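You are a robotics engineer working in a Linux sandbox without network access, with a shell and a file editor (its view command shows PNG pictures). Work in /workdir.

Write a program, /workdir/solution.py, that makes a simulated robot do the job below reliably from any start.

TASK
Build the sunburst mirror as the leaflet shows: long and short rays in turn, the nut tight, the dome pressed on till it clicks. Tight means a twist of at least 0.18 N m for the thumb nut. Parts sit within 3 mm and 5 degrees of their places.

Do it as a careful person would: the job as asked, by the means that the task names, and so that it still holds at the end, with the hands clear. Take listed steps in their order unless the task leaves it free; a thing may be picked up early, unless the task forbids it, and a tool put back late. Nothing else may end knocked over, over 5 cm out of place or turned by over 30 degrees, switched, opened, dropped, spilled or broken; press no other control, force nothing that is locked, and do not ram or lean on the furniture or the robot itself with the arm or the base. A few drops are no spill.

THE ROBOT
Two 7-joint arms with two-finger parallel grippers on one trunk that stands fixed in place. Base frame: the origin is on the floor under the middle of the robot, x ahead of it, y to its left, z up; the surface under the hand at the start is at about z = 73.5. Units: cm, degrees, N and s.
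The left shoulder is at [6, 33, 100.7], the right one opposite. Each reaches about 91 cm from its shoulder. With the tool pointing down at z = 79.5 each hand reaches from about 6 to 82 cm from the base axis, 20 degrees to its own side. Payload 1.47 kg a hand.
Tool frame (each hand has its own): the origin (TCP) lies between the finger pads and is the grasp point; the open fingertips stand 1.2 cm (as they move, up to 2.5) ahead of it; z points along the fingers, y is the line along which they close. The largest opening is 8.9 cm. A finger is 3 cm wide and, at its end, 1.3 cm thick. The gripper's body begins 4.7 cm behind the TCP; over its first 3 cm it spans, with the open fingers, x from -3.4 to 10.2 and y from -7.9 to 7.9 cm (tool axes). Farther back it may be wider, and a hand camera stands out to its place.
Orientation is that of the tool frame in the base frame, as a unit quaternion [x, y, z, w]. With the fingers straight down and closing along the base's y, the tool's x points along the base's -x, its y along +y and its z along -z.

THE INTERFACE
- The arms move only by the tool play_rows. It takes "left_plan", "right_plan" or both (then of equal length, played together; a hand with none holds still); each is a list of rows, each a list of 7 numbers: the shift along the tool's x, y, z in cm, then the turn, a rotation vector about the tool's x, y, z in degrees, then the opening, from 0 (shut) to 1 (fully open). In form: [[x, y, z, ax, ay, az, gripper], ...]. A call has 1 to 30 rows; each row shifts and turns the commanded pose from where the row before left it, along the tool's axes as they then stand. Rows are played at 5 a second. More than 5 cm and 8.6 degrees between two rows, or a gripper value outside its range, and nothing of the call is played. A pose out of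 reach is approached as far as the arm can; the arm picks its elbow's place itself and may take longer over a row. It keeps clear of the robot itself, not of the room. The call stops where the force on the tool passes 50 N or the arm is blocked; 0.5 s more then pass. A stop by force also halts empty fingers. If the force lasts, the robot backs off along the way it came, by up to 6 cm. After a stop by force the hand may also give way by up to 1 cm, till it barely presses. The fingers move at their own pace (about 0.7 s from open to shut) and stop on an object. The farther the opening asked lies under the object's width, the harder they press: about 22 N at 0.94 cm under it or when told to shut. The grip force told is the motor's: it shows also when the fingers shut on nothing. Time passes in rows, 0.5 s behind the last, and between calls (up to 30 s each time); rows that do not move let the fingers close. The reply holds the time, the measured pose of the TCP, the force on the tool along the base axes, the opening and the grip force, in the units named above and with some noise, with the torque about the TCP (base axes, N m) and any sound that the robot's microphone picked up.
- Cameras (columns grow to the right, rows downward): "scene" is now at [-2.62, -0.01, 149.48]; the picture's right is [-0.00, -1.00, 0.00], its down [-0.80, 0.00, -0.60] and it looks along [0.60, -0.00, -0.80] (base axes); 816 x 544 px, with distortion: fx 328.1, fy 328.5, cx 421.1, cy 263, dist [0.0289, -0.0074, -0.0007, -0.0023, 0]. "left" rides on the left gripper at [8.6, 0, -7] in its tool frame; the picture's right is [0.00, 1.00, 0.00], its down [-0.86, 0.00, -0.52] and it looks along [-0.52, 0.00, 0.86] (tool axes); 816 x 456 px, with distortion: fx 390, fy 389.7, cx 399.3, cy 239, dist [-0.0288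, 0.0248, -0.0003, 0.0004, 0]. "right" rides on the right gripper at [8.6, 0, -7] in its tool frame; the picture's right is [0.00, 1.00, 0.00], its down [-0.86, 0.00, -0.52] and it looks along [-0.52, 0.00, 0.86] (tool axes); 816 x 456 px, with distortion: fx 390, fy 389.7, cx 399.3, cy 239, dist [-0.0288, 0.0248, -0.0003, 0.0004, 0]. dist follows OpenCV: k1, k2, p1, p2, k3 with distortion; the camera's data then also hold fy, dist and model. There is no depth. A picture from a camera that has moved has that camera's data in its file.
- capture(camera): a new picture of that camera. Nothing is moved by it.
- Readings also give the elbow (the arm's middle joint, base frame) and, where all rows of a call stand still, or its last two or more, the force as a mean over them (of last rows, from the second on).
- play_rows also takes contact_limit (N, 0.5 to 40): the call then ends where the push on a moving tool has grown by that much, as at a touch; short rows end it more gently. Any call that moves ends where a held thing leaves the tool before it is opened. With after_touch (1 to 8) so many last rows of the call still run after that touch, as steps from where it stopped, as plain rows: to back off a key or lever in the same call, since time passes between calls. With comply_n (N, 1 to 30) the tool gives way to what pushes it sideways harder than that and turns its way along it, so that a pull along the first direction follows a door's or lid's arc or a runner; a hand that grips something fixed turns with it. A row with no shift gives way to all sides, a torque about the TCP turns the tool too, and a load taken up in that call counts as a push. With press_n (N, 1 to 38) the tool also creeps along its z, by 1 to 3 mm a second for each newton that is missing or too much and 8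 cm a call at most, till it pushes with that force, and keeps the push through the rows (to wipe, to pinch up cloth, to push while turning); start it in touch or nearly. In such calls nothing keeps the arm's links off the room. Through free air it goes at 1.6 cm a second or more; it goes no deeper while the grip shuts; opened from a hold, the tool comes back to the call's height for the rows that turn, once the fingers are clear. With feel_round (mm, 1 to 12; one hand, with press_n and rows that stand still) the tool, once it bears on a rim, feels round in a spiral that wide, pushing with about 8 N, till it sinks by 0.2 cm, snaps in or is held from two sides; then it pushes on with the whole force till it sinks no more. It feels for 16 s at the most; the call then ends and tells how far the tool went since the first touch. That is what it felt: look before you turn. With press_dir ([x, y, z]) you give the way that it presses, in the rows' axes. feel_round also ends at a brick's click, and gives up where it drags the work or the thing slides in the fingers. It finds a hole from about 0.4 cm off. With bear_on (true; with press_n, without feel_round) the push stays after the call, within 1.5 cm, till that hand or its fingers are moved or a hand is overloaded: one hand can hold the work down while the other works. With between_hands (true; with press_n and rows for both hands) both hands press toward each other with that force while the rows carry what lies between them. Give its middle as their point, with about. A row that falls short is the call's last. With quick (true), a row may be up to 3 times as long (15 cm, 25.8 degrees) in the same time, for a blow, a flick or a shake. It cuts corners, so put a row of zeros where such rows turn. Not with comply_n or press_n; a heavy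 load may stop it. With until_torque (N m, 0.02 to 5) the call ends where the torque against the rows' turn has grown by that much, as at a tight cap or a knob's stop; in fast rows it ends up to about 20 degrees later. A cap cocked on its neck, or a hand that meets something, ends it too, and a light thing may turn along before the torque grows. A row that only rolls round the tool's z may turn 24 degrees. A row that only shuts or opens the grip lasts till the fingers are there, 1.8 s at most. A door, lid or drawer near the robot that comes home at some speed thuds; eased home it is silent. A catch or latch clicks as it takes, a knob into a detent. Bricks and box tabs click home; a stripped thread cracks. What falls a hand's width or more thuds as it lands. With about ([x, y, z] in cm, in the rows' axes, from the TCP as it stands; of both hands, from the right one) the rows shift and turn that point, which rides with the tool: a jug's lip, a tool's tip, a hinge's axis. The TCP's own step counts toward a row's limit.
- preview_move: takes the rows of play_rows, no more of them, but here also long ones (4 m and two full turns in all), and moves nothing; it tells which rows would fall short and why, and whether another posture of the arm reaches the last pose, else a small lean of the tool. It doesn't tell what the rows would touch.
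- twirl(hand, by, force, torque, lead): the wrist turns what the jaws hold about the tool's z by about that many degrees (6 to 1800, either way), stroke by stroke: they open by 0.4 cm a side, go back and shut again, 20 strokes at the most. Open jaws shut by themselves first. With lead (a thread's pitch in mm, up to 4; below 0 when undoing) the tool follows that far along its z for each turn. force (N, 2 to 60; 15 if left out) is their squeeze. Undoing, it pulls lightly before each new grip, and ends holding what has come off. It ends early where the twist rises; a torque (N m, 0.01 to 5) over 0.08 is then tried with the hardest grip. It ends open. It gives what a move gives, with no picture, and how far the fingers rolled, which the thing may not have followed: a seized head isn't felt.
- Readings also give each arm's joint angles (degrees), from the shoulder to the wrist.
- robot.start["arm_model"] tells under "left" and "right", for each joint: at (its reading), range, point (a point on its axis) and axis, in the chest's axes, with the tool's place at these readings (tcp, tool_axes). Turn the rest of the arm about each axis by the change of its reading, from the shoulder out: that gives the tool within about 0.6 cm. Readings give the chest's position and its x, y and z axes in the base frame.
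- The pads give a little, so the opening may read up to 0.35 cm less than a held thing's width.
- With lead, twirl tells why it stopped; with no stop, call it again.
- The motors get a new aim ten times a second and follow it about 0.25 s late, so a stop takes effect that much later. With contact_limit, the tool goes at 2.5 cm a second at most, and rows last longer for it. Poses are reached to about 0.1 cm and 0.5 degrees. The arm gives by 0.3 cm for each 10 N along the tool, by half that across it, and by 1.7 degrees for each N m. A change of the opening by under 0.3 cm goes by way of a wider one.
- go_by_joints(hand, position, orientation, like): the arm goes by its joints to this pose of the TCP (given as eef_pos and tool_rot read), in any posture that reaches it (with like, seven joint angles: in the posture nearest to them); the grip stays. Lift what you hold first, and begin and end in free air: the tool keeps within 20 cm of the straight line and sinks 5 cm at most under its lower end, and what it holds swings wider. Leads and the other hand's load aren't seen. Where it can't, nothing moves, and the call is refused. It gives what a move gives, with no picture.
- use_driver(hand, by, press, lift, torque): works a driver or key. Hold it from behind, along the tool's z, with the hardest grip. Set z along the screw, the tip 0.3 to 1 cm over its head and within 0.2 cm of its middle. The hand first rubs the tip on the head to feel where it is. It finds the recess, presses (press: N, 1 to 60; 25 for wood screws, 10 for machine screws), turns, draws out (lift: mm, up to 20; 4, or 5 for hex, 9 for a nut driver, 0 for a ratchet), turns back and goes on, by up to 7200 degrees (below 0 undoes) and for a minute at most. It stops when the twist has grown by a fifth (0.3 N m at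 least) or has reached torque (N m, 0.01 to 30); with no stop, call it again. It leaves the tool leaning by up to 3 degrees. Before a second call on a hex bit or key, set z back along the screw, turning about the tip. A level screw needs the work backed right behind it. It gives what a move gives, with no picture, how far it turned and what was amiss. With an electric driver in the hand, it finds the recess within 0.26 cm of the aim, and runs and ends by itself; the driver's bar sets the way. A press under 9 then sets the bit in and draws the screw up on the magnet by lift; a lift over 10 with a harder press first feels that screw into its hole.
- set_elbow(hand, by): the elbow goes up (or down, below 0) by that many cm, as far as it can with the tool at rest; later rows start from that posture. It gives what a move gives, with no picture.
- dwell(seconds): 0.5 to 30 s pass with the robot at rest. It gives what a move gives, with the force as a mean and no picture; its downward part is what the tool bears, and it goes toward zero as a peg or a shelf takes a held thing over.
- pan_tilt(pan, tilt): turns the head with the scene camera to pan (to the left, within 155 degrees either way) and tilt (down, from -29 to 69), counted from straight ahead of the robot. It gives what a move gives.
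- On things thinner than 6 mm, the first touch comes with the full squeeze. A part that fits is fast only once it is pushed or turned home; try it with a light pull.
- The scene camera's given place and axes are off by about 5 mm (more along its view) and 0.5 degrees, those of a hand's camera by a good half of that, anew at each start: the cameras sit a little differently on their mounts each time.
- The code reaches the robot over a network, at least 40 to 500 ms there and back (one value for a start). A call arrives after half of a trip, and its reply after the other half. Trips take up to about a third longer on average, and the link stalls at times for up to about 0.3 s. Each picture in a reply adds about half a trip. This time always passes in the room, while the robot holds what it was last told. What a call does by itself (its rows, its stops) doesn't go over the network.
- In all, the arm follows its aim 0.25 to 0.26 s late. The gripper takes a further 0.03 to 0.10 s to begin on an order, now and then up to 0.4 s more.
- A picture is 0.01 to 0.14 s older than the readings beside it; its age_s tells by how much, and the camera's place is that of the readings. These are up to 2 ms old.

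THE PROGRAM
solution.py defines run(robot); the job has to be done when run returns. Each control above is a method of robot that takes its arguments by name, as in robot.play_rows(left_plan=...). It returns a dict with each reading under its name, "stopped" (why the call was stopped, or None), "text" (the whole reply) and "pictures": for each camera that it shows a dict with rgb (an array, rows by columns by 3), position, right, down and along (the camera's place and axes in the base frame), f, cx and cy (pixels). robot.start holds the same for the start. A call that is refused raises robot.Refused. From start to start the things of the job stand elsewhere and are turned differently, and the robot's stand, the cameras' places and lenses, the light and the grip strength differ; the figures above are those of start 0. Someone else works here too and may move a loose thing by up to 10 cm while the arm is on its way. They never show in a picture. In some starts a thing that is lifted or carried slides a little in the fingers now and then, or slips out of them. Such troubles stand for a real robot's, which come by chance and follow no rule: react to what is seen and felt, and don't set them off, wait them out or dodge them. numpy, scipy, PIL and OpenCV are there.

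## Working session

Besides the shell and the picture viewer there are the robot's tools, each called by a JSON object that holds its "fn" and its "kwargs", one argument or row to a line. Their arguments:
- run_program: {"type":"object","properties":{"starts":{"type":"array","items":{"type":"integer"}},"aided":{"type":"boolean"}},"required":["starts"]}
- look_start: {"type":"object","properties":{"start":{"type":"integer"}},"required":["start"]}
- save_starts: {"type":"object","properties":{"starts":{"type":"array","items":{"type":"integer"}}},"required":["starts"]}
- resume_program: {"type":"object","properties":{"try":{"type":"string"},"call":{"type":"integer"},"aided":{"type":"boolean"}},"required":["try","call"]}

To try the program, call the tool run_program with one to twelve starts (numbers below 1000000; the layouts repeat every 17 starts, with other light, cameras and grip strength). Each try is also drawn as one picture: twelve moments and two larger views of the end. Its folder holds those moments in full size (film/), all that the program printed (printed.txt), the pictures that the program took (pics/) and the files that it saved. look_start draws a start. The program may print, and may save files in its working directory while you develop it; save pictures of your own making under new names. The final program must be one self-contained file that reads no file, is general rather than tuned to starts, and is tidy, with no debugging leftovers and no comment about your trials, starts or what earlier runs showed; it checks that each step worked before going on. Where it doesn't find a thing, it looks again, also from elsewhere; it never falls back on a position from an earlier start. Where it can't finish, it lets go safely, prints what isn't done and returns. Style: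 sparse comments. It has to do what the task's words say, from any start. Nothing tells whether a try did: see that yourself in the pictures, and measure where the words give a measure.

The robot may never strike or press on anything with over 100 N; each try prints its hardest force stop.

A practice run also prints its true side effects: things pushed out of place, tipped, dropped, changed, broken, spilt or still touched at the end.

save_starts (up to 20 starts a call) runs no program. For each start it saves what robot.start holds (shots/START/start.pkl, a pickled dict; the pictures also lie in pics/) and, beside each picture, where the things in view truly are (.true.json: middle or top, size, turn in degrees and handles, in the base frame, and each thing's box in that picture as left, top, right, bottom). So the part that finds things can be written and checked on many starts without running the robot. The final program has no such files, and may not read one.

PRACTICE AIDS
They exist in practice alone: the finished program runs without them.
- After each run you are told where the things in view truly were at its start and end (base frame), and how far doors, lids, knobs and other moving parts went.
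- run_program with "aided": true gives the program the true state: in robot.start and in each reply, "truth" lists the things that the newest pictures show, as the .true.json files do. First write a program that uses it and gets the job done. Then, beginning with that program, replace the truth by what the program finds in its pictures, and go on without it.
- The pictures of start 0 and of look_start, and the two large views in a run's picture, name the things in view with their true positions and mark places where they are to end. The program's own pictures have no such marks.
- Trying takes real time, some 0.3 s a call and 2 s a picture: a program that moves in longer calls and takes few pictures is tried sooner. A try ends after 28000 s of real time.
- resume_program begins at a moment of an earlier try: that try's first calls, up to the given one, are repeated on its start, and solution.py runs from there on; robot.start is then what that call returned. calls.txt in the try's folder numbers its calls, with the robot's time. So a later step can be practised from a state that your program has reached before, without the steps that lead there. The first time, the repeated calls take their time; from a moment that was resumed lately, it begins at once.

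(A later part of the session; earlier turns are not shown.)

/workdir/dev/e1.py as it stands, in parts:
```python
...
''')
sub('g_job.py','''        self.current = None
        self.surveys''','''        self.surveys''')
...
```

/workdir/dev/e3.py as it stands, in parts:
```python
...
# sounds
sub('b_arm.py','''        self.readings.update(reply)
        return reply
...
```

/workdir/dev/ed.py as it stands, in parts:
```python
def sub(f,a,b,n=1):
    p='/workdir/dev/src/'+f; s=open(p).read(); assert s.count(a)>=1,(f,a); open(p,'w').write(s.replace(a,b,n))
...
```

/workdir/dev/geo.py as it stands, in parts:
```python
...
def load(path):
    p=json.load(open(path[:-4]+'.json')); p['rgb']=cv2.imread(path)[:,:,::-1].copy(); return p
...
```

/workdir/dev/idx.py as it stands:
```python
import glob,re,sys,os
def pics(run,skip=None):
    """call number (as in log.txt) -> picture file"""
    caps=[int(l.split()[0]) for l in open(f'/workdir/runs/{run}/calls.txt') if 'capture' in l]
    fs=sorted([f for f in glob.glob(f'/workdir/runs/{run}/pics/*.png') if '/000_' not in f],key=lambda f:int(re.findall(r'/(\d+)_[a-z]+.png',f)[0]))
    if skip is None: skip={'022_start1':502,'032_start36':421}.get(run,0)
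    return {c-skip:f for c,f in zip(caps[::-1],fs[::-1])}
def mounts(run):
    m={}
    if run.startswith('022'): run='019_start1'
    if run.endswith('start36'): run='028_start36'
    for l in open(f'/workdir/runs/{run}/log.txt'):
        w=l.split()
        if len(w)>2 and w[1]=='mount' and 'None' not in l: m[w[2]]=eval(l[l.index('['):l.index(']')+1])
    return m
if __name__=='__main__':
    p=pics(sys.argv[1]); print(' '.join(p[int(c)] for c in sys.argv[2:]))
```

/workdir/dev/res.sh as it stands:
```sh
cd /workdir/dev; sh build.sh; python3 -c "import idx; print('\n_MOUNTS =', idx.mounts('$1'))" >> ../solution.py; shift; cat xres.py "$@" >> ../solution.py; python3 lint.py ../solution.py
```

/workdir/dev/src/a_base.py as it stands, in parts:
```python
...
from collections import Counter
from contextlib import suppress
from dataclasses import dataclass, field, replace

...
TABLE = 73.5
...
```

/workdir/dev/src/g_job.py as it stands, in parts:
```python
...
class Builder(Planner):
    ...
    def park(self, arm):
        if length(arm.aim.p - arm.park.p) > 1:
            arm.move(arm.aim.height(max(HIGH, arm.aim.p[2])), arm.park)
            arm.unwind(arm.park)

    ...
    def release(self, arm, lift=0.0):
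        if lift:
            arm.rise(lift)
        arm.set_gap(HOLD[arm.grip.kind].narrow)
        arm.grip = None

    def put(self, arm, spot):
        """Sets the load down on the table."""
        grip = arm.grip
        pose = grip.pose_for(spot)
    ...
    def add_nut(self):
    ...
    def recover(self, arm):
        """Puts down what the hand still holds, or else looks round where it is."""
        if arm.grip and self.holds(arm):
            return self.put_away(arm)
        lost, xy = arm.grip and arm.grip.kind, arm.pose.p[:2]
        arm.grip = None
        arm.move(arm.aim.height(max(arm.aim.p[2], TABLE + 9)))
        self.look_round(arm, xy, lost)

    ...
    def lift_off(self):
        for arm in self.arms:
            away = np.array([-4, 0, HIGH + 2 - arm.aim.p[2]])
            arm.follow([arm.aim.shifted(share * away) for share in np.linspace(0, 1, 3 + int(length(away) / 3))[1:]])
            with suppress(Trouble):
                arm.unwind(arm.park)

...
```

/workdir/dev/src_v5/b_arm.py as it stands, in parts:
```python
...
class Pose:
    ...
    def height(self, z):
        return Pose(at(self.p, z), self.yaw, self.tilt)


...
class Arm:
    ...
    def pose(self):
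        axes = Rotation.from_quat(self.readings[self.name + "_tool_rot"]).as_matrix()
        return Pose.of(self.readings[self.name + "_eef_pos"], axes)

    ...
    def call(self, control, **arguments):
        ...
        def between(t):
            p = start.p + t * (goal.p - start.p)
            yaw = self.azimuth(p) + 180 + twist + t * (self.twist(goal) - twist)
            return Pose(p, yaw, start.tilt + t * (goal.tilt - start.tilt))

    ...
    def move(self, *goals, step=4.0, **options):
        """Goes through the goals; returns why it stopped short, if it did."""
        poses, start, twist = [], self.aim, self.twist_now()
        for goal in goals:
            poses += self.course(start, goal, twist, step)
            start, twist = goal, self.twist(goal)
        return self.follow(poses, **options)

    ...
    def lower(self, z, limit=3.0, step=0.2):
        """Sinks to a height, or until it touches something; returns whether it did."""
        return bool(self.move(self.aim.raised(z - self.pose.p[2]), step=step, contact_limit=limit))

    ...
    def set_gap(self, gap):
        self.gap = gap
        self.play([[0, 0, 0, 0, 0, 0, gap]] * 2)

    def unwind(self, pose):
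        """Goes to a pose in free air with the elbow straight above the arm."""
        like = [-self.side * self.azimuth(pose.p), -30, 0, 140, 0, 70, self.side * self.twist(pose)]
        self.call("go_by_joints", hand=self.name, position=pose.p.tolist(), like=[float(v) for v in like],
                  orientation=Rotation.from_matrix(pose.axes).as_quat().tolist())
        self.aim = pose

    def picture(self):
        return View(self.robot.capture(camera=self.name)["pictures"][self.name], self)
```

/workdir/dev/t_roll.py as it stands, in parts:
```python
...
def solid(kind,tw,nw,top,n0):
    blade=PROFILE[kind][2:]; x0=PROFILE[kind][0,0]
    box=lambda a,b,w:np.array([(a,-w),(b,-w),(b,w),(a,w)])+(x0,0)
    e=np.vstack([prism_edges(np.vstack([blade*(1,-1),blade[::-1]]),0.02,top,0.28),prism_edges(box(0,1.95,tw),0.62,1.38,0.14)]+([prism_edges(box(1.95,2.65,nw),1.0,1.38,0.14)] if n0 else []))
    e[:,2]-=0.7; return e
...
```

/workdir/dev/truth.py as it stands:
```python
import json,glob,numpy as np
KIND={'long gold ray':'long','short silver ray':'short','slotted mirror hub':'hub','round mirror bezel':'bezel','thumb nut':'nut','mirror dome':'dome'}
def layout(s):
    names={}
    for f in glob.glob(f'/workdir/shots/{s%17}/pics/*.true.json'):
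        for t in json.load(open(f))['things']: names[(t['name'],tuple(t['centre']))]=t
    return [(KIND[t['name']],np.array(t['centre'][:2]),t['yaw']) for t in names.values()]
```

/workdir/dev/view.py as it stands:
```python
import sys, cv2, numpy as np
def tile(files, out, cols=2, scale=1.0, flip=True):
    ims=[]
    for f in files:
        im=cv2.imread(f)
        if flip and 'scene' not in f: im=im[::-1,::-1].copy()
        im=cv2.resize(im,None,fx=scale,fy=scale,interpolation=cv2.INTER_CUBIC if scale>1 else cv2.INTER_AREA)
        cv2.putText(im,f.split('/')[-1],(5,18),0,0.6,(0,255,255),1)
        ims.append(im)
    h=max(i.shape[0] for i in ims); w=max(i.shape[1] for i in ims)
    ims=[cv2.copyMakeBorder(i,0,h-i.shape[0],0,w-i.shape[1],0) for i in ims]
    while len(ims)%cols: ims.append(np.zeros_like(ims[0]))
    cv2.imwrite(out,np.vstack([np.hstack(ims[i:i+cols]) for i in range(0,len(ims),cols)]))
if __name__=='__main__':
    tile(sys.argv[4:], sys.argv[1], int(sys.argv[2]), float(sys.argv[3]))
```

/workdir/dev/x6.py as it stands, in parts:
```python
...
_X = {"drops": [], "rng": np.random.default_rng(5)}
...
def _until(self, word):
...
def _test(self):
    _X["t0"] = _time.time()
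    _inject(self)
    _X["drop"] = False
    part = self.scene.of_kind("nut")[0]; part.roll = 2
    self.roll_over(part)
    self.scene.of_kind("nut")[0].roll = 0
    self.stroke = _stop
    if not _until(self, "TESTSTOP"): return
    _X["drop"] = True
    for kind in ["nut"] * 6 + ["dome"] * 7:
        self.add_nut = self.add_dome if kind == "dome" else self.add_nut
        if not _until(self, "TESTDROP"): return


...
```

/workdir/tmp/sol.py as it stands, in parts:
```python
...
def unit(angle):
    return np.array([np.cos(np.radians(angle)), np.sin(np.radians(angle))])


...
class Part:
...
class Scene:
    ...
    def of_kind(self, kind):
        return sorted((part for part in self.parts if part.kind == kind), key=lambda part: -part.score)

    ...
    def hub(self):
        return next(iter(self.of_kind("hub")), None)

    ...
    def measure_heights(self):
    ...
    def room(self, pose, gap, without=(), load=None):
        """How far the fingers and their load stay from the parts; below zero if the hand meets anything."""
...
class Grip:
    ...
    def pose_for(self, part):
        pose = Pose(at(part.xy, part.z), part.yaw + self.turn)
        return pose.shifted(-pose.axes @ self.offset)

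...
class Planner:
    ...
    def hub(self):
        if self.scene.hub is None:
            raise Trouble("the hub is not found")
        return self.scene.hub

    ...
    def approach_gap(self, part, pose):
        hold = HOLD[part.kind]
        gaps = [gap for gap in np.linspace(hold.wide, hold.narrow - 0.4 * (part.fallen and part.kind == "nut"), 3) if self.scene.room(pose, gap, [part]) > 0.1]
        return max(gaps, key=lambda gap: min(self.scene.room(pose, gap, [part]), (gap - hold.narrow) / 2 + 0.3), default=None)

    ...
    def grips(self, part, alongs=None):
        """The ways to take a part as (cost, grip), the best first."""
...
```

```bash
cd /workdir; grep -E "TROUBLE|search|thread|handover| stud |drag|Error" runs/033_start36/log.txt | sed -E 's/(hub|long|short|bezel)\[[^;]*;//g' | cut -c1-170 | head -80
```

```text
  53 handover right [0.02, 0.03, 0.06] [0.02, 0.09, -0.05] 2.99 2.95 [1.0, 0.9, -0.5] [-7.9, 7.3, 1.6, 150.1, 84.2, 92.3, -157.4] [18.3, 12.3, 8.9, 142.9, 114.1, 77.6, -6
  79 search <nut 36.95 -12.96 -11.1 z0.00 s0.56> roll 2 pitch 0.00 | true [0.05, -0.04] z 74.1 yaw 148.0 t180
  99 stud [-0.05, -0.03, 0.37] | true [-0.09, 0.03] z 76.3 yaw -108.0 t180
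 100 thread 0.08 [1.0, 0.5, -0.4]
 101 TROUBLE the nut slides down the stud: it may be upside down 1113.30 right [49.9, 1.2, 81.1] o2.97 nut[49.8,1.2,79.1]-108.0 246
 121 search <nut 37.02 -12.98 -1.2 z0.00 s0.62> roll 2 pitch 0.00 | true [-0.02, -0.02] z 74.1 yaw -168.0 t180
 141 handover right [0.03, -0.03, 0.05] [-0.03, -0.06, 0.03] 2.89 2.90 [0.2, 0.4, 0.4] [5.7, 7.1, -12.0, 150.2, 84.9, 93.7, -157.6] [17.8, 12.1, 9.7, 142.8, 114.1, 77.1, 
 165 search <nut 37.04 -12.84 22.9 z0.00 s0.71> roll 0 pitch 0.00 | true [0.06, -0.06] z 74.1 yaw -176.0 t0
 185 stud [-0.05, 0.03, 0.71] | true [-0.08, 0.01] z 76.7 yaw -77.0 t0
 186 thread 0.71 [-0.3, 0.2, -0.5]
 186 TROUBLE TESTSTOP 1305.30 right [49.8, 1.2, 78.6] o2.95 nut[49.7,1.2,76.7]-77.0 514
 198 search <nut 52.78 0.59 45.5 z1.93 s-0.09> roll 2 pitch 10.19 | true [-3.18, 2.01] z 88.5 yaw 63.0 t0
 227 TROUBLE the right arm refused: it found no way there; nothing moved 1390.00 right [30.0, -46.1, 104.2] o2.95 nut[30.1,-46.1,102.2]144.0 666
 239 search <nut 37.85 -53.88 -171.4 z0.00 s0.08> roll 0 pitch 0.00 | true [-6.75, 8.68] z 88.4 yaw -4.0 t0
 241 TROUBLE the right arm refused: it found no way there; nothing moved 1427.20 right [29.9, -45.9, 103.9] o2.95 nut[30.0,-45.9,101.9]145.0 733
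 253 search <nut 37.77 -53.98 -140.7 z0.58 s0.12> roll 0 pitch 18.61 | true [-6.77, 8.78] z 88.5 yaw -4.0 t0
 255 TROUBLE the right arm refused: it found no way there; nothing moved 1464.60 right [30.0, -46.0, 104.0] o2.95 nut[30.0,-46.0,102.0]144.0 796
 267 search <nut 37.73 -54.05 -137.2 z0.72 s0.04> roll 0 pitch 24.92 | true [-6.63, 8.75] z 88.5 yaw -4.0 t0
 269 TROUBLE the right arm refused: it found no way there; nothing moved 1502.30 right [29.9, -46.0, 104.1] o2.95 nut[30.0,-46.0,102.1]144.0 862
 281 search <nut 37.65 -53.95 -141.8 z0.79 s0.03> roll 0 pitch 21.85 | true [-6.55, 8.65] z 88.4 yaw -4.0 t0
 283 TROUBLE the right arm refused: it found no way there; nothing moved 1541.20 right [29.9, -45.9, 104.0] o2.95 nut[30.0,-46.0,102.0]144.0 922
 295 search <nut 16.66 -54.01 -101.4 z0.00 s0.21> roll 0 pitch 0.00 | true [14.54, 8.91] z 88.4 yaw -5.0 t0
 297 TROUBLE the right arm refused: it found no way there; nothing moved 1579.00 right [30.1, -46.0, 104.0] o2.95 nut[30.2,-46.0,102.0]144.0 983
 309 search <nut 37.77 -54.04 -144.8 z0.61 s0.20> roll 0 pitch 20.38 | true [-6.47, 8.74] z 88.4 yaw -5.0 t0
 311 TROUBLE the right arm refused: it found no way there; nothing moved 1617.70 right [30.1, -45.9, 103.8] o2.95 nut[30.2,-45.9,101.9]144.0 1053
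```

```bash
cd /workdir/dev; python3 - <<'E'
from ed import *
sub('g_job.py','''            with suppress(Trouble):
                arm.unwind(arm.park)''','''            arm.unwind(arm.park)''')
sub('b_arm.py','''        """Goes to a pose in free air with the elbow straight above the arm."""''','''        """Goes to a pose in free air, with the elbow straight above the arm if the joints find a way there."""''')
between('b_arm.py','        self.call("go_by_joints"','\n    def picture','''        try:
            self.call("go_by_joints", hand=self.name, position=pose.p.tolist(), like=[float(v) for v in like],
                      orientation=Rotation.from_matrix(pose.axes).as_quat().tolist())
            self.aim = pose
        except Trouble:
            self.move(pose)
''')
sub('a_base.py','from contextlib import suppress\n','')
sub('g_job.py','''        arm.grip = None
        arm.move(arm.aim.height(max(arm.aim.p[2], TABLE + 9)))''','''        arm.grip = None
        if arm.opening > arm.gap + 0.6:
            arm.lower(TABLE + 3, step=0.5)
            arm.set_gap(arm.opening + 1.2)
        arm.move(arm.aim.height(max(arm.aim.p[2], TABLE + 9)))''')
sub('g_job.py','''        """Puts down what the hand still holds, or else looks round where it is."""''','''        """Puts down what the hand still holds, or else frees the fingers and looks round where it is."""''')
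s=open('x6.py').read()
a=s.index('    _X["drop"] = False'); b=s.index('    _X["drop"] = True')
s=s[:a]+s[b:]
s=s.replace('> 3300','> 2700').replace('["nut"] * 6 + ["dome"] * 7','["nut", "dome"] * 7').replace('self.add_nut = self.add_dome if kind == "dome" else self.add_nut','self.add_nut = self.add_dome if kind == "dome" else Builder.add_nut.__get__(self)').replace('''        if not _until(self, "TESTDROP"): return''','''        if _time.time() - _X["t0"] > 2700 or not _until(self, "TESTDROP"): return''')
open('x6.py','w').write(s)
E
sh res.sh 028_start36 x6.py
```

```text
undefined set()
unknown attrs {'copy'}
unused ['__getattr__', '_stop', '__post_init__']
```

{"fn": "resume_program", "kwargs": {
  "try": "028_start36",
  "call": 421,
  "aided": true
}}

```text
start 36: the program ran to its end; ended at 1428 s after 237 calls; force stops 0; side effects: none; picture: runs/034_start36/film.png
truly, at the start (base frame, cm): slotted mirror hub middle [50.1, 0.9, 74.9], turned 168.0 degrees; long gold ray middle [34.4, -3.4, 74.2], turned -134.0 degrees; short silver ray middle [66.3, -3.2, 74.2], turned -14.0 degrees; long gold ray middle [37.5, 39.7, 74.2], turned 75.0 degrees; short silver ray middle [62.1, -14.4, 74.2], turned -86.0 degrees; long gold ray middle [41.6, 23.1, 74.2], turned -91.0 degrees; short silver ray middle [32.5, -40.6, 74.2], turned -152.0 degrees; long gold ray middle [70.3, 4.9, 74.2], turned -22.0 degrees; short silver ray middle [54.3, -17.1, 74.2], turned 106.0 degrees; long gold ray middle [66.3, 15.4, 74.2], turned -32.0 degrees; short silver ray middle [46.2, -27.5, 74.2], turned -162.0 degrees; long gold ray middle [37.1, 8.2, 74.2], turned 52.0 degrees; short silver ray middle [61.8, -28.5, 74.2], turned -63.0 degrees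; round mirror bezel middle [53.0, 34.2, 74.2], turned -12.0 degrees; thumb nut middle [46.3, -44.5, 74.1], turned -173.0 degrees; mirror dome middle [42.7, -18.5, 74.6], turned 147.0 degrees
truly, at the end (base frame, cm): slotted mirror hub middle [49.9, 1.2, 74.9], turned 169.0 degrees; long gold ray middle [41.8, -1.6, 74.2], turned -160.0 degrees; short silver ray middle [66.2, -3.3, 74.2], turned -13.0 degrees; long gold ray middle [56.3, -4.6, 74.2], turned -43.0 degrees; short silver ray middle [52.1, -5.4, 74.2], turned -71.0 degrees; long gold ray middle [48.3, -7.3, 74.2], turned -101.0 degrees; short silver ray middle [47.7, 7.7, 74.2], turned 109.0 degrees; long gold ray middle [58.0, 3.8, 74.2], turned 17.0 degrees; short silver ray middle [43.1, 2.5, 74.2], turned 168.0 degrees; long gold ray middle [51.6, 9.5, 74.2], turned 77.0 degrees; short silver ray middle [45.3, -4.1, 74.2], turned -132.0 degrees; long gold ray middle [43.5, 6.8, 74.2], turned 138.0 degrees; short silver ray middle [54.5, 6.4, 74.2], turned 47.0 degrees; round mirror bezel middle [49.8, 1.2, 75.6], turned -49.0 degrees; thumb nut middle [49.3, -1.6, 75.9], turned 76.0 degrees; mirror dome middle [44.2, -18.0, 74.6], turned -144.0 degrees
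```

```bash
cd /workdir; grep -E "TROUBLE|search|thread|handover| stud |drag|Error" runs/034_start36/log.txt | sed -E 's/(hub|long|short|bezel)\[[^;]*;//g' | cut -c1-125 | head -70
```

```text
  49 TROUBLE TESTDROP nut 989.10 right [51.2, -4.4, 82.7] o5.34 nut[50.8,-6.9,75.5]-28.0 128
  61 search <nut 50.80 -6.90 113.9 z1.55 s0.78> roll 0 pitch 1.91 | true [-0.0, -0.0] z 75.5 yaw -28.0 t0
  89 search <nut 37.02 -13.10 -40.5 z0.00 s0.78> roll 0 pitch 0.00 | true [-0.02, 0.0] z 74.1 yaw -33.0 t0
 103 TROUBLE TESTDROP dome 1119.50 right [46.3, -5.9, 83.0] o7.95 dome[46.0,-7.4,76.0]176.0 298
 115 search <dome 46.05 -7.35 -11.1 z1.43 s0.72> roll 0 pitch 5.37 | true [-0.05, -0.05] z 76.0 yaw 176.0 t0
 142 search <dome 44.20 -18.07 176.5 z0.00 s0.73> roll 0 pitch 0.00 | true [-0.0, 0.07] z 74.6 yaw -144.0 t0
 153 TROUBLE TESTDROP nut 1252.00 right [50.9, -1.0, 82.5] o5.37 nut[49.3,-1.6,75.9]76.0 444
 165 search <nut 49.34 -1.60 -13.0 z1.99 s0.72> roll 0 pitch 2.18 | true [-0.04, -0.0] z 75.9 yaw 76.0 t0
 165 TROUBLE the parts in question can't be moved 1273.50 right [50.8, 0.4, 90.5] o0.96 nut[49.3,-1.6,75.9]76.0 485
 177 TROUBLE the parts in question can't be moved 1305.30 right [52.2, -0.2, 90.5] o0.96 nut[49.3,-1.6,75.9]76.0 526
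 189 TROUBLE the parts in question can't be moved 1330.10 right [52.1, 1.2, 90.4] o0.96 nut[49.3,-1.6,75.9]76.0 563
 201 TROUBLE the parts in question can't be moved 1355.10 right [53.5, 0.6, 90.5] o0.96 nut[49.3,-1.6,75.9]76.0 601
 213 TROUBLE the parts in question can't be moved 1379.60 right [53.4, 2.0, 90.5] o0.96 nut[49.3,-1.6,75.9]76.0 635
 225 TROUBLE the parts in question can't be moved 1404.20 right [54.8, 1.3, 90.5] o0.96 bezel[49.8,1.2,75.6]-49.0 672
 237 TROUBLE the parts in question can't be moved 1428.20 right [54.6, 2.7, 90.5] o0.96 bezel[49.8,1.2,75.6]-49.0 710
```

```bash
cd /workdir/dev; cat > t_tray.py <<'E'
from off import *
import sol
sol.note=lambda *a,**k:None
class FakeRobot:
    def __init__(s,n): s.start=pickle.load(open(f'../shots/{n}/start.pkl','rb'))
def restore(f,n=2):
    d=pickle.load(open(f,'rb')); b=Builder(FakeRobot(n)); sc=b.scene
    sc.parts=[Part(**p) for p in d['parts']]; sc.hub_model=sc.hub
    sc.solid=np.unpackbits(d['solid'])[:sc.solid.size].reshape(sc.solid.shape)>0; sc.bare=d['bare']; sc.inside=d['inside']; sc.measure_heights()
    for a in b.arms: a.aim=a.park; a.calibrated=5
    return b
if __name__=='__main__':
    b=restore('../runs/034_start36/scene_165.pkl'); nut=b.scene.of_kind('nut')[0]; print(nut.xy-b.hub.xy,nut.z)
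    for r in (2.0,2.3,2.6,2.85,3.05,3.15):
        out=[]
        for a in (0,50,97,200,265):
            nut.xy=b.hub.xy+r*unit(a); nut.z=TABLE+1.85; g=b.grips(nut)
            if g:
                pose=g[0][1].pose_for(nut); gap=b.approach_gap(nut,pose); out.append(f"{len(g)}:a{g[0][1].offset[0]:.1f} d{g[0][1].offset[2]:.2f} g{gap:.1f} r{b.scene.room(pose,gap,[nut]):.2f}")
            else: out.append('none')
        print(r,out)
E
python3 t_tray.py; python3 - <<'E'
from idx import *
from view import tile
import cv2
p=pics('034_start36',421); ks=[k for k in sorted(p) if 153<k<=165]
ims=[cv2.imread(p[k])[::-1,::-1][130:430,230:590] for k in ks[1:4]]
import numpy as np; cv2.imwrite('/workdir/tmp/v.png',np.hstack(ims))
E
```

```text
Traceback (most recent call last):
  File "/workdir/dev/t_tray.py", line 13, in <module>
    b=restore('../runs/034_start36/scene_165.pkl'); nut=b.scene.of_kind('nut')[0]; print(nut.xy-b.hub.xy,nut.z)
  File "/workdir/dev/t_tray.py", line 7, in restore
    d=pickle.load(open(f,'rb')); b=Builder(FakeRobot(n)); sc=b.scene
                  ~~~~^^^^^^^^
FileNotFoundError: [Errno 2] No such file or directory: '../runs/034_start36/scene_165.pkl'
```

View /workdir/tmp/v.png

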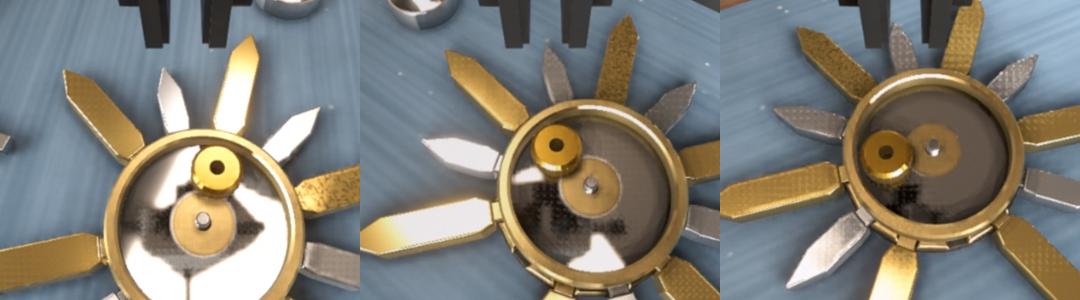

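```bash
cd /workdir; wc -l dev/src/*.py; cat dev/src/a_base.py dev/src/b_arm.py dev/src/c_parts.py
```

```text
   55 dev/src/a_base.py
  206 dev/src/b_arm.py
  135 dev/src/c_parts.py
  225 dev/src/d_vision.py
  176 dev/src/e_scene.py
  147 dev/src/e_search.py
  325 dev/src/f_plan.py
  669 dev/src/g_job.py
 1938 total
"""Builds the sunburst mirror. Units: cm, degrees, N; positions are in the base frame."""
import itertools
from collections import Counter
from dataclasses import dataclass, field, replace

import cv2
import numpy as np
from scipy import fft, ndimage
from scipy.optimize import least_squares, linear_sum_assignment
from scipy.spatial.transform import Rotation

TABLE = 73.5
HIGH = 104.0                      # a TCP height that clears everything on the table
FULL_OPENING = 8.9
UP = np.array([0.0, 0.0, 1.0])


class Trouble(Exception):
    """A step did not work out; the scene has to be looked at again."""


def rot(vector):
    return Rotation.from_rotvec(vector, degrees=True).as_matrix()


def rot_z(angle):
    c, s = np.cos(np.radians(angle)), np.sin(np.radians(angle))
    return np.array([[c, -s, 0.0], [s, c, 0.0], [0.0, 0.0, 1.0]])


def unit(angle):
    return np.array([np.cos(np.radians(angle)), np.sin(np.radians(angle))])


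def heading(vector):
    return float(np.degrees(np.arctan2(vector[1], vector[0])))


def wrap(angle, period=360.0):
    return (angle + period / 2) % period - period / 2


def at(xy, z):
    return np.array([xy[0], xy[1], z], float)


def length(vector):
    return float(np.linalg.norm(vector))


def tip_ahead(opening):
    """How far the fingertips stand ahead of the TCP at this opening."""
    return float(np.interp(opening, [0, 0.8, 2.2, 3.6, 4.9, 6.7, 8.9], [2.42, 2.5, 2.53, 2.49, 2.33, 1.96, 1.25]))


# ---------------------------------------------------------------- arms

@dataclass
class Pose:
    """A tool pose: yaw is where the hand camera looks, tilt a rotation vector away from fingers-down."""
    p: np.ndarray
    yaw: float
    tilt: np.ndarray = None

    def __post_init__(self):
        self.p = np.array(self.p, float)
        self.tilt = np.zeros(3) if self.tilt is None else np.array(self.tilt, float)

    @classmethod
    def of(cls, p, axes):
        normal = np.cross(-UP, axes[:, 2])
        tilt = normal / max(length(normal), 1e-9) * np.degrees(np.arctan2(length(normal), -axes[2, 2]))
        return cls(p, heading(-(rot(-tilt) @ axes)[:, 0]), tilt)

    @property
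    def axes(self):
        return rot(self.tilt) @ rot_z(self.yaw) @ np.diag([-1.0, 1.0, -1.0])

    def shifted(self, by):
        return Pose(self.p + by, self.yaw, self.tilt)

    def raised(self, by):
        return self.shifted(by * UP)

    def backed(self, by):
        return self.shifted(-by * self.axes[:, 2])

    def height(self, z):
        return Pose(at(self.p, z), self.yaw, self.tilt)


def lean(direction, angle):
    """The tilt that swings the fingertips toward a heading."""
    return angle * at(unit(direction - 90), 0)


class Arm:
    WRIST_GAP = 38                # the last joint is kept this far from its dead point
    SPAN = 64.0                   # from the shoulder to the wrist, with the elbow still bent

    def __init__(self, robot, name, readings):
        self.robot, self.name, self.readings = robot, name, readings
        self.side = 1 if name == "left" else -1
        self.shoulder = np.array(readings["chest position"]) + robot.start["arm_model"][name]["point"][0]
        self.park = Pose([30, 46 * self.side, HIGH], 180)
        self.mount = np.zeros(6)
        self.calibrated = 0       # the number of views that the mount was found from
        self.gap = min(self.opening, FULL_OPENING)
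        self.aim = self.pose
        self.grip = None
        self.sounds = ""

    @property
    def pose(self):
        axes = Rotation.from_quat(self.readings[self.name + "_tool_rot"]).as_matrix()
        return Pose.of(self.readings[self.name + "_eef_pos"], axes)

    @property
    def opening(self):
        return self.readings[self.name + "_opening"]

    @property
    def joints(self):
        return self.readings[self.name + "_joint angles"]

    @property
    def heard_click(self):
        return "snap" in self.sounds or "click" in self.sounds

    def azimuth(self, p):
        return heading(p[:2] - self.shoulder[:2])

    def twist(self, pose):
        """The roll of the wrist from its middle position."""
        return (pose.yaw - self.azimuth(pose.p)) % 360 - 180

    def wrist(self, pose):
        return pose.p - 24.7 * pose.axes[:, 2]

    def stretch(self, pose):
        wrist = self.wrist(pose) - self.shoulder
        return length(wrist - 7.6 * rot(pose.tilt) @ at(unit(heading(wrist)), 0))

    def reaches(self, pose, spare=0.0):
        return (abs(self.twist(pose)) < 180 - self.WRIST_GAP and length((self.wrist(pose) - self.shoulder)[:2]) > 19
                and self.stretch(pose) < self.SPAN - spare)

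    def forearm(self, pose):
        """Points between the wrist and where the elbow will be."""
        wrist = self.wrist(pose)
        return np.linspace(wrist, 0.35 * wrist + 0.65 * self.shoulder + 22 * UP, 8)

    def call(self, control, **arguments):
        try:
            reply = getattr(self.robot, control)(**arguments)
        except self.robot.Refused as refusal:
            self.aim = self.pose
            raise Trouble(f"the {self.name} arm refused: {refusal}")
        self.readings.update(reply)
        self.sounds += str(reply.get("heard") or "")
        return reply

    def course(self, start, goal, twist, step):
        """Poses on the straight way to the goal, with the wrist turning through its middle."""
        def between(t):
            p = start.p + t * (goal.p - start.p)
            yaw = self.azimuth(p) + 180 + twist + t * (self.twist(goal) - twist)
            return Pose(p, yaw, start.tilt + t * (goal.tilt - start.tilt))

        fine = np.linspace(0, 1, 13)
        poses = [between(t) for t in fine]
        effort = [max(length(b.p - a.p) / step, (abs(wrap(b.yaw - a.yaw)) + length(b.tilt - a.tilt)) / 7.5)
                  for a, b in zip(poses, poses[1:])]
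        effort = np.concatenate([[0], np.cumsum(np.maximum(effort, 1e-6))])
        pace = np.ones(int(np.ceil(effort[-1])))
        if step > 1 and effort[-1] > 0.5:
            pace = np.concatenate([[0.4], pace, [0.4, 0.15]])
        return [between(t) for t in np.interp(np.cumsum(pace) / pace.sum() * effort[-1], effort, fine)]

    def twist_now(self):
        rough = self.side * self.joints[6]
        return rough + wrap(self.twist(self.aim) - rough)

    def play(self, rows, **options):
        rows = [[float(v) for v in row[:6]] + [float(np.clip(row[6] / FULL_OPENING, 0, 1))] for row in rows]
        for first in range(0, len(rows), 30):
            reply = self.call("play_rows", **{self.name + "_plan": rows[first:first + 30]}, **options)
            if reply["stopped"] or "out of reach" in reply["text"]:
                self.aim = self.pose
                return reply["stopped"] or "out of reach"
        return None

    def follow(self, poses, **options):
        rows = []
        for pose in poses:
            axes = self.aim.axes.T
            turn = Rotation.from_matrix(axes @ pose.axes).as_rotvec(degrees=True)
            rows.append([*axes @ (pose.p - self.aim.p), *turn, self.gap])
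            self.aim = pose
        return self.play(rows, **options)

    def move(self, *goals, step=4.0, **options):
        """Goes through the goals; returns why it stopped short, if it did."""
        poses, start, twist = [], self.aim, self.twist_now()
        for goal in goals:
            poses += self.course(start, goal, twist, step)
            start, twist = goal, self.twist(goal)
        return self.follow(poses, **options)

    def go(self, *goals, **options):
        stopped = self.move(*goals, **options)
        if stopped:
            raise Trouble(f"the {self.name} arm was {stopped}")

    def settle(self, goal):
        """Goes to a nearby pose and takes out what the arm falls short by."""
        self.go(goal, step=2.0)
        for _ in range(3):
            pose = self.pose
            shift, turn = goal.p - pose.p, wrap(goal.yaw - pose.yaw)
            if length(shift[:2]) < 0.04 and abs(shift[2]) < 0.1 and abs(turn) < 0.4:
                break
            self.go(Pose(self.aim.p + shift, self.aim.yaw + turn, self.aim.tilt), step=1.0)

    def lower(self, z, limit=3.0, step=0.2):
        """Sinks to a height, or until it touches something; returns whether it did."""
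        return bool(self.move(self.aim.raised(z - self.pose.p[2]), step=step, contact_limit=limit))

    def sink(self, z, slack):
        """Sinks to a height, going round in small circles under light pressure where it catches; returns whether it got there."""
        self.lower(z - 0.35, 2.0, 0.12)
        for radius in (0.12, 0.22, 0.3):
            if self.pose.p[2] < z + slack:
                break
            points = np.vstack([np.zeros(2), ring(radius, 8), (radius, 0), np.zeros(2)])
            self.play([[*step, 0, 0, 0, 0, self.gap] for step in np.diff(points, axis=0)], press_n=2)
            self.aim = self.pose
            note("  stir", radius, self.pose.p[2] - z)
        return self.pose.p[2] < z + slack

    def rise(self, by):
        self.go(self.aim.raised(by), step=2.0)

    def set_gap(self, gap):
        self.gap = gap
        self.play([[0, 0, 0, 0, 0, 0, gap]] * 2)

    def unwind(self, pose):
        """Goes to a pose in free air, with the elbow straight above the arm if the joints find a way there."""
        like = [-self.side * self.azimuth(pose.p), -30, 0, 140, 0, 70, self.side * self.twist(pose)]
        try:
            self.call("go_by_joints", hand=self.name, position=pose.p.tolist(), like=[float(v) for v in like],
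                      orientation=Rotation.from_matrix(pose.axes).as_quat().tolist())
            self.aim = pose
        except Trouble:
            self.move(pose)

    def picture(self):
        return View(self.robot.capture(camera=self.name)["pictures"][self.name], self)




# ---------------------------------------------------------------- parts

RAYS = ("long", "short")
NEEDED = {"hub": 1, "long": 6, "short": 6, "bezel": 1, "nut": 1, "dome": 1}
HEIGHT = {"hub": 1.4, "stud": 2.8, "long": 1.4, "short": 1.4, "bezel": 1.4, "rim": 1.4, "tray": 0.4, "nut": 1.2, "dome": 2.3}
RADIUS = {"hub": 5.55, "stud": 0.45, "bezel": 5.35, "rim": 5.35, "tray": 5.35, "nut": 1.5, "dome": 2.75}
# A ray's place is the point where it is gripped; its profile is (along, half width) from there.
PROFILE = {"long": np.array([(0, 0.49), (2.65, 0.49), (2.65, 0.7), (3.4, 1.05), (8.9, 1.05), (10.85, 0.08)]) - (5.3, 0),
           "short": np.array([(0, 0.49), (2.65, 0.49), (2.65, 0.7), (3.45, 0.83), (5.8, 0.83), (7.75, 0.08)]) - (5.3, 0)}
SEAT_RADIUS = 8.375               # from the stud to the place of a seated ray
SEAT_HEIGHT = {"bezel": 1.4, "nut": 1.8, "dome": 1.85}


def ring(radius, count):
    return radius * unit(np.arange(count) * 360 / count).T


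def circle_edges(radius, z, count):
    """Edges are rows of a point, its tangent and whether the left side is known to be the brighter one."""
    return np.array([[radius * x, radius * y, z, -y, x, 0, 0] for x, y in ring(1, count)])


def ray_edges(kind):
    rows = [[PROFILE[kind][0, 0], y, 1.4, 0, 1, 0, 0] for y in np.linspace(-0.3, 0.3, 6)]
    for a, b in zip(PROFILE[kind], PROFILE[kind][1:]):
        count = int(length(b - a) / 0.25)
        along = (b - a) / length(b - a)
        for t, side in itertools.product(range(count), (1, -1)):
            x, y = a + (t + 0.5) / count * (b - a)
            rows.append([x, side * y, 1.4 if y < 0.5 else 1.3, along[0], side * along[1], 0, 0])
    return np.array(rows)


def moved(edges, p, axes):
    return np.hstack([edges[:, :3] @ axes.T + p, edges[:, 3:6] @ axes.T, edges[:, 6:]])


EDGES = {"long": ray_edges("long"), "short": ray_edges("short"),
         "bezel": np.vstack([circle_edges(5.33, 1.2, 72), circle_edges(1.7, 0.38, 36), circle_edges(0.42, 0.38, 12)]),
         "washer": np.vstack([circle_edges(1.7, 0.38, 32), circle_edges(0.42, 0.38, 16)]),
         "nut": np.vstack([circle_edges(1.27, 1.2, 32), circle_edges(0.42, 1.2, 24)]),
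         "dome": circle_edges(2.62, 1.9, 56),
         "slot": np.array([[r, side * 0.54, 1.1, side, 0, 0, 1] for r in np.linspace(3.4, 5.1, 7) for side in (1, -1)]),
         "wedge": np.array([[5.5, y, 1.1, 0, 1, 0, 1] for y in np.linspace(-0.55, 0.55, 5)])}
UNDERSIDE = {"nut": np.vstack([circle_edges(1.46, 0, 32), circle_edges(0.42, 0, 24)]),
             "dome": np.vstack([circle_edges(2.72, 0, 40), circle_edges(1.8, 0, 40)])}


@dataclass(eq=False)
class Part:
    kind: str
    xy: np.ndarray
    yaw: float = 0.0
    z: float = TABLE
    score: float = 0.0
    view: object = None                            # where it was last seen
    slots: dict = field(default_factory=dict)      # of the hub: the kind of ray in each filled slot
    stack: list = field(default_factory=list)      # of the hub: what is on its stud
    roll: int = 0                                  # of a fallen part: quarter turns that took its top to its left
    pitch: float = 0.0                             # of a fallen part: how it slopes up toward its yaw

    @property
    def propped(self):
        return self.z > TABLE + 0.3 or self.pitch != 0

    @property
    def fallen(self):
        return self.roll != 0 or self.propped

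    @property
    def height(self):
        return 2 * PROFILE[self.kind][:, 1].max() if self.roll % 2 else HEIGHT[self.kind]

    def seat(self, kind, slot=None):
        """A part of this kind in its place on the hub."""
        if kind not in RAYS:
            return Part(kind, self.xy, self.yaw, self.z + SEAT_HEIGHT[kind])
        yaw = self.yaw + 30 * slot
        return Part(kind, self.xy + SEAT_RADIUS * unit(yaw), yaw, self.z)

    def pieces(self):
        stud = [Part("stud", self.xy, z=self.z)] * (self.kind == "hub")
        return [self] + stud + [self.seat(kind, slot) for slot, kind in self.slots.items()] + [self.seat(k) for k in self.stack]

    def solids(self):
        return [replace(self, kind="rim"), replace(self, kind="tray")] if self.kind == "bezel" else [self]

    def own_edges(self):
        if self.kind != "hub":
            return EDGES[self.kind]
        origin, edges = np.zeros(3), []
        for slot, kind in self.slots.items():
            blade = EDGES[kind][EDGES[kind][:, 0] > -2.2][::3]
            edges.append(moved(blade, at(SEAT_RADIUS * unit(30 * slot), 0), rot_z(30 * slot)))
        if self.stack:
            shown = [circle_edges(5.33, 1.2, 96)] + [circle_edges(1.7, 0.38, 64)] * (self.stack == ["bezel"])
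            return np.vstack(edges + [moved(np.vstack(shown), SEAT_HEIGHT["bezel"] * UP, np.eye(3))])
        edges += [moved(EDGES["wedge"], origin, rot_z(30 * slot + 15)) for slot in range(12)]
        edges += [moved(EDGES["slot"], origin, rot_z(30 * slot)) for slot in range(12) if slot not in self.slots]
        return np.vstack(edges)

    def edges(self):
        return moved(self.own_edges(), at(self.xy, self.z), rot_z(self.yaw))

    def outline(self):
        if self.kind not in RAYS:
            return self.xy + ring(RADIUS[self.kind], 32)
        half = PROFILE[self.kind]
        return self.xy + np.vstack([half, half[::-1] * (1, -1)]) @ rot_z(self.yaw)[:2, :2].T

    def distance(self, points):
        """From points to the outline; below zero inside."""
        offset = np.asarray(points)[..., :2] - self.xy
        if self.kind not in RAYS:
            beyond = np.linalg.norm(offset, axis=-1) - RADIUS[self.kind]
            return np.maximum(beyond, -0.8 - beyond) if self.kind == "rim" else beyond
        x, y = offset @ unit(self.yaw), abs(offset @ unit(self.yaw + 90))
        along, width = PROFILE[self.kind].T
        beyond, beside = np.maximum(along[0] - x, x - along[-1]), y - np.interp(x, along, width)
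        return np.hypot(np.maximum(beyond, 0), np.maximum(beside, 0)) + np.minimum(np.maximum(beyond, beside), 0)

    def gap_to(self, other):
        return float(min(a.distance(b.rim()).min() for a, b in ((self, other), (other, self))))

    def rim(self):
        """Points all along the outline, and the middle."""
        corners = self.outline()
        shares = np.linspace(0, 1, 8 if self.kind in RAYS else 1, endpoint=False)[:, None, None]
        return np.vstack([*(corners + shares * (np.roll(corners, -1, 0) - corners)), self.xy])

    def overlaps(self, other):
        """Whether the two take up much the same place."""
        return length(self.xy - other.xy) < 8 and max(np.mean(a.distance(b.rim()) < 0.6) for a, b in ((self, other), (other, self))) > 0.5
```

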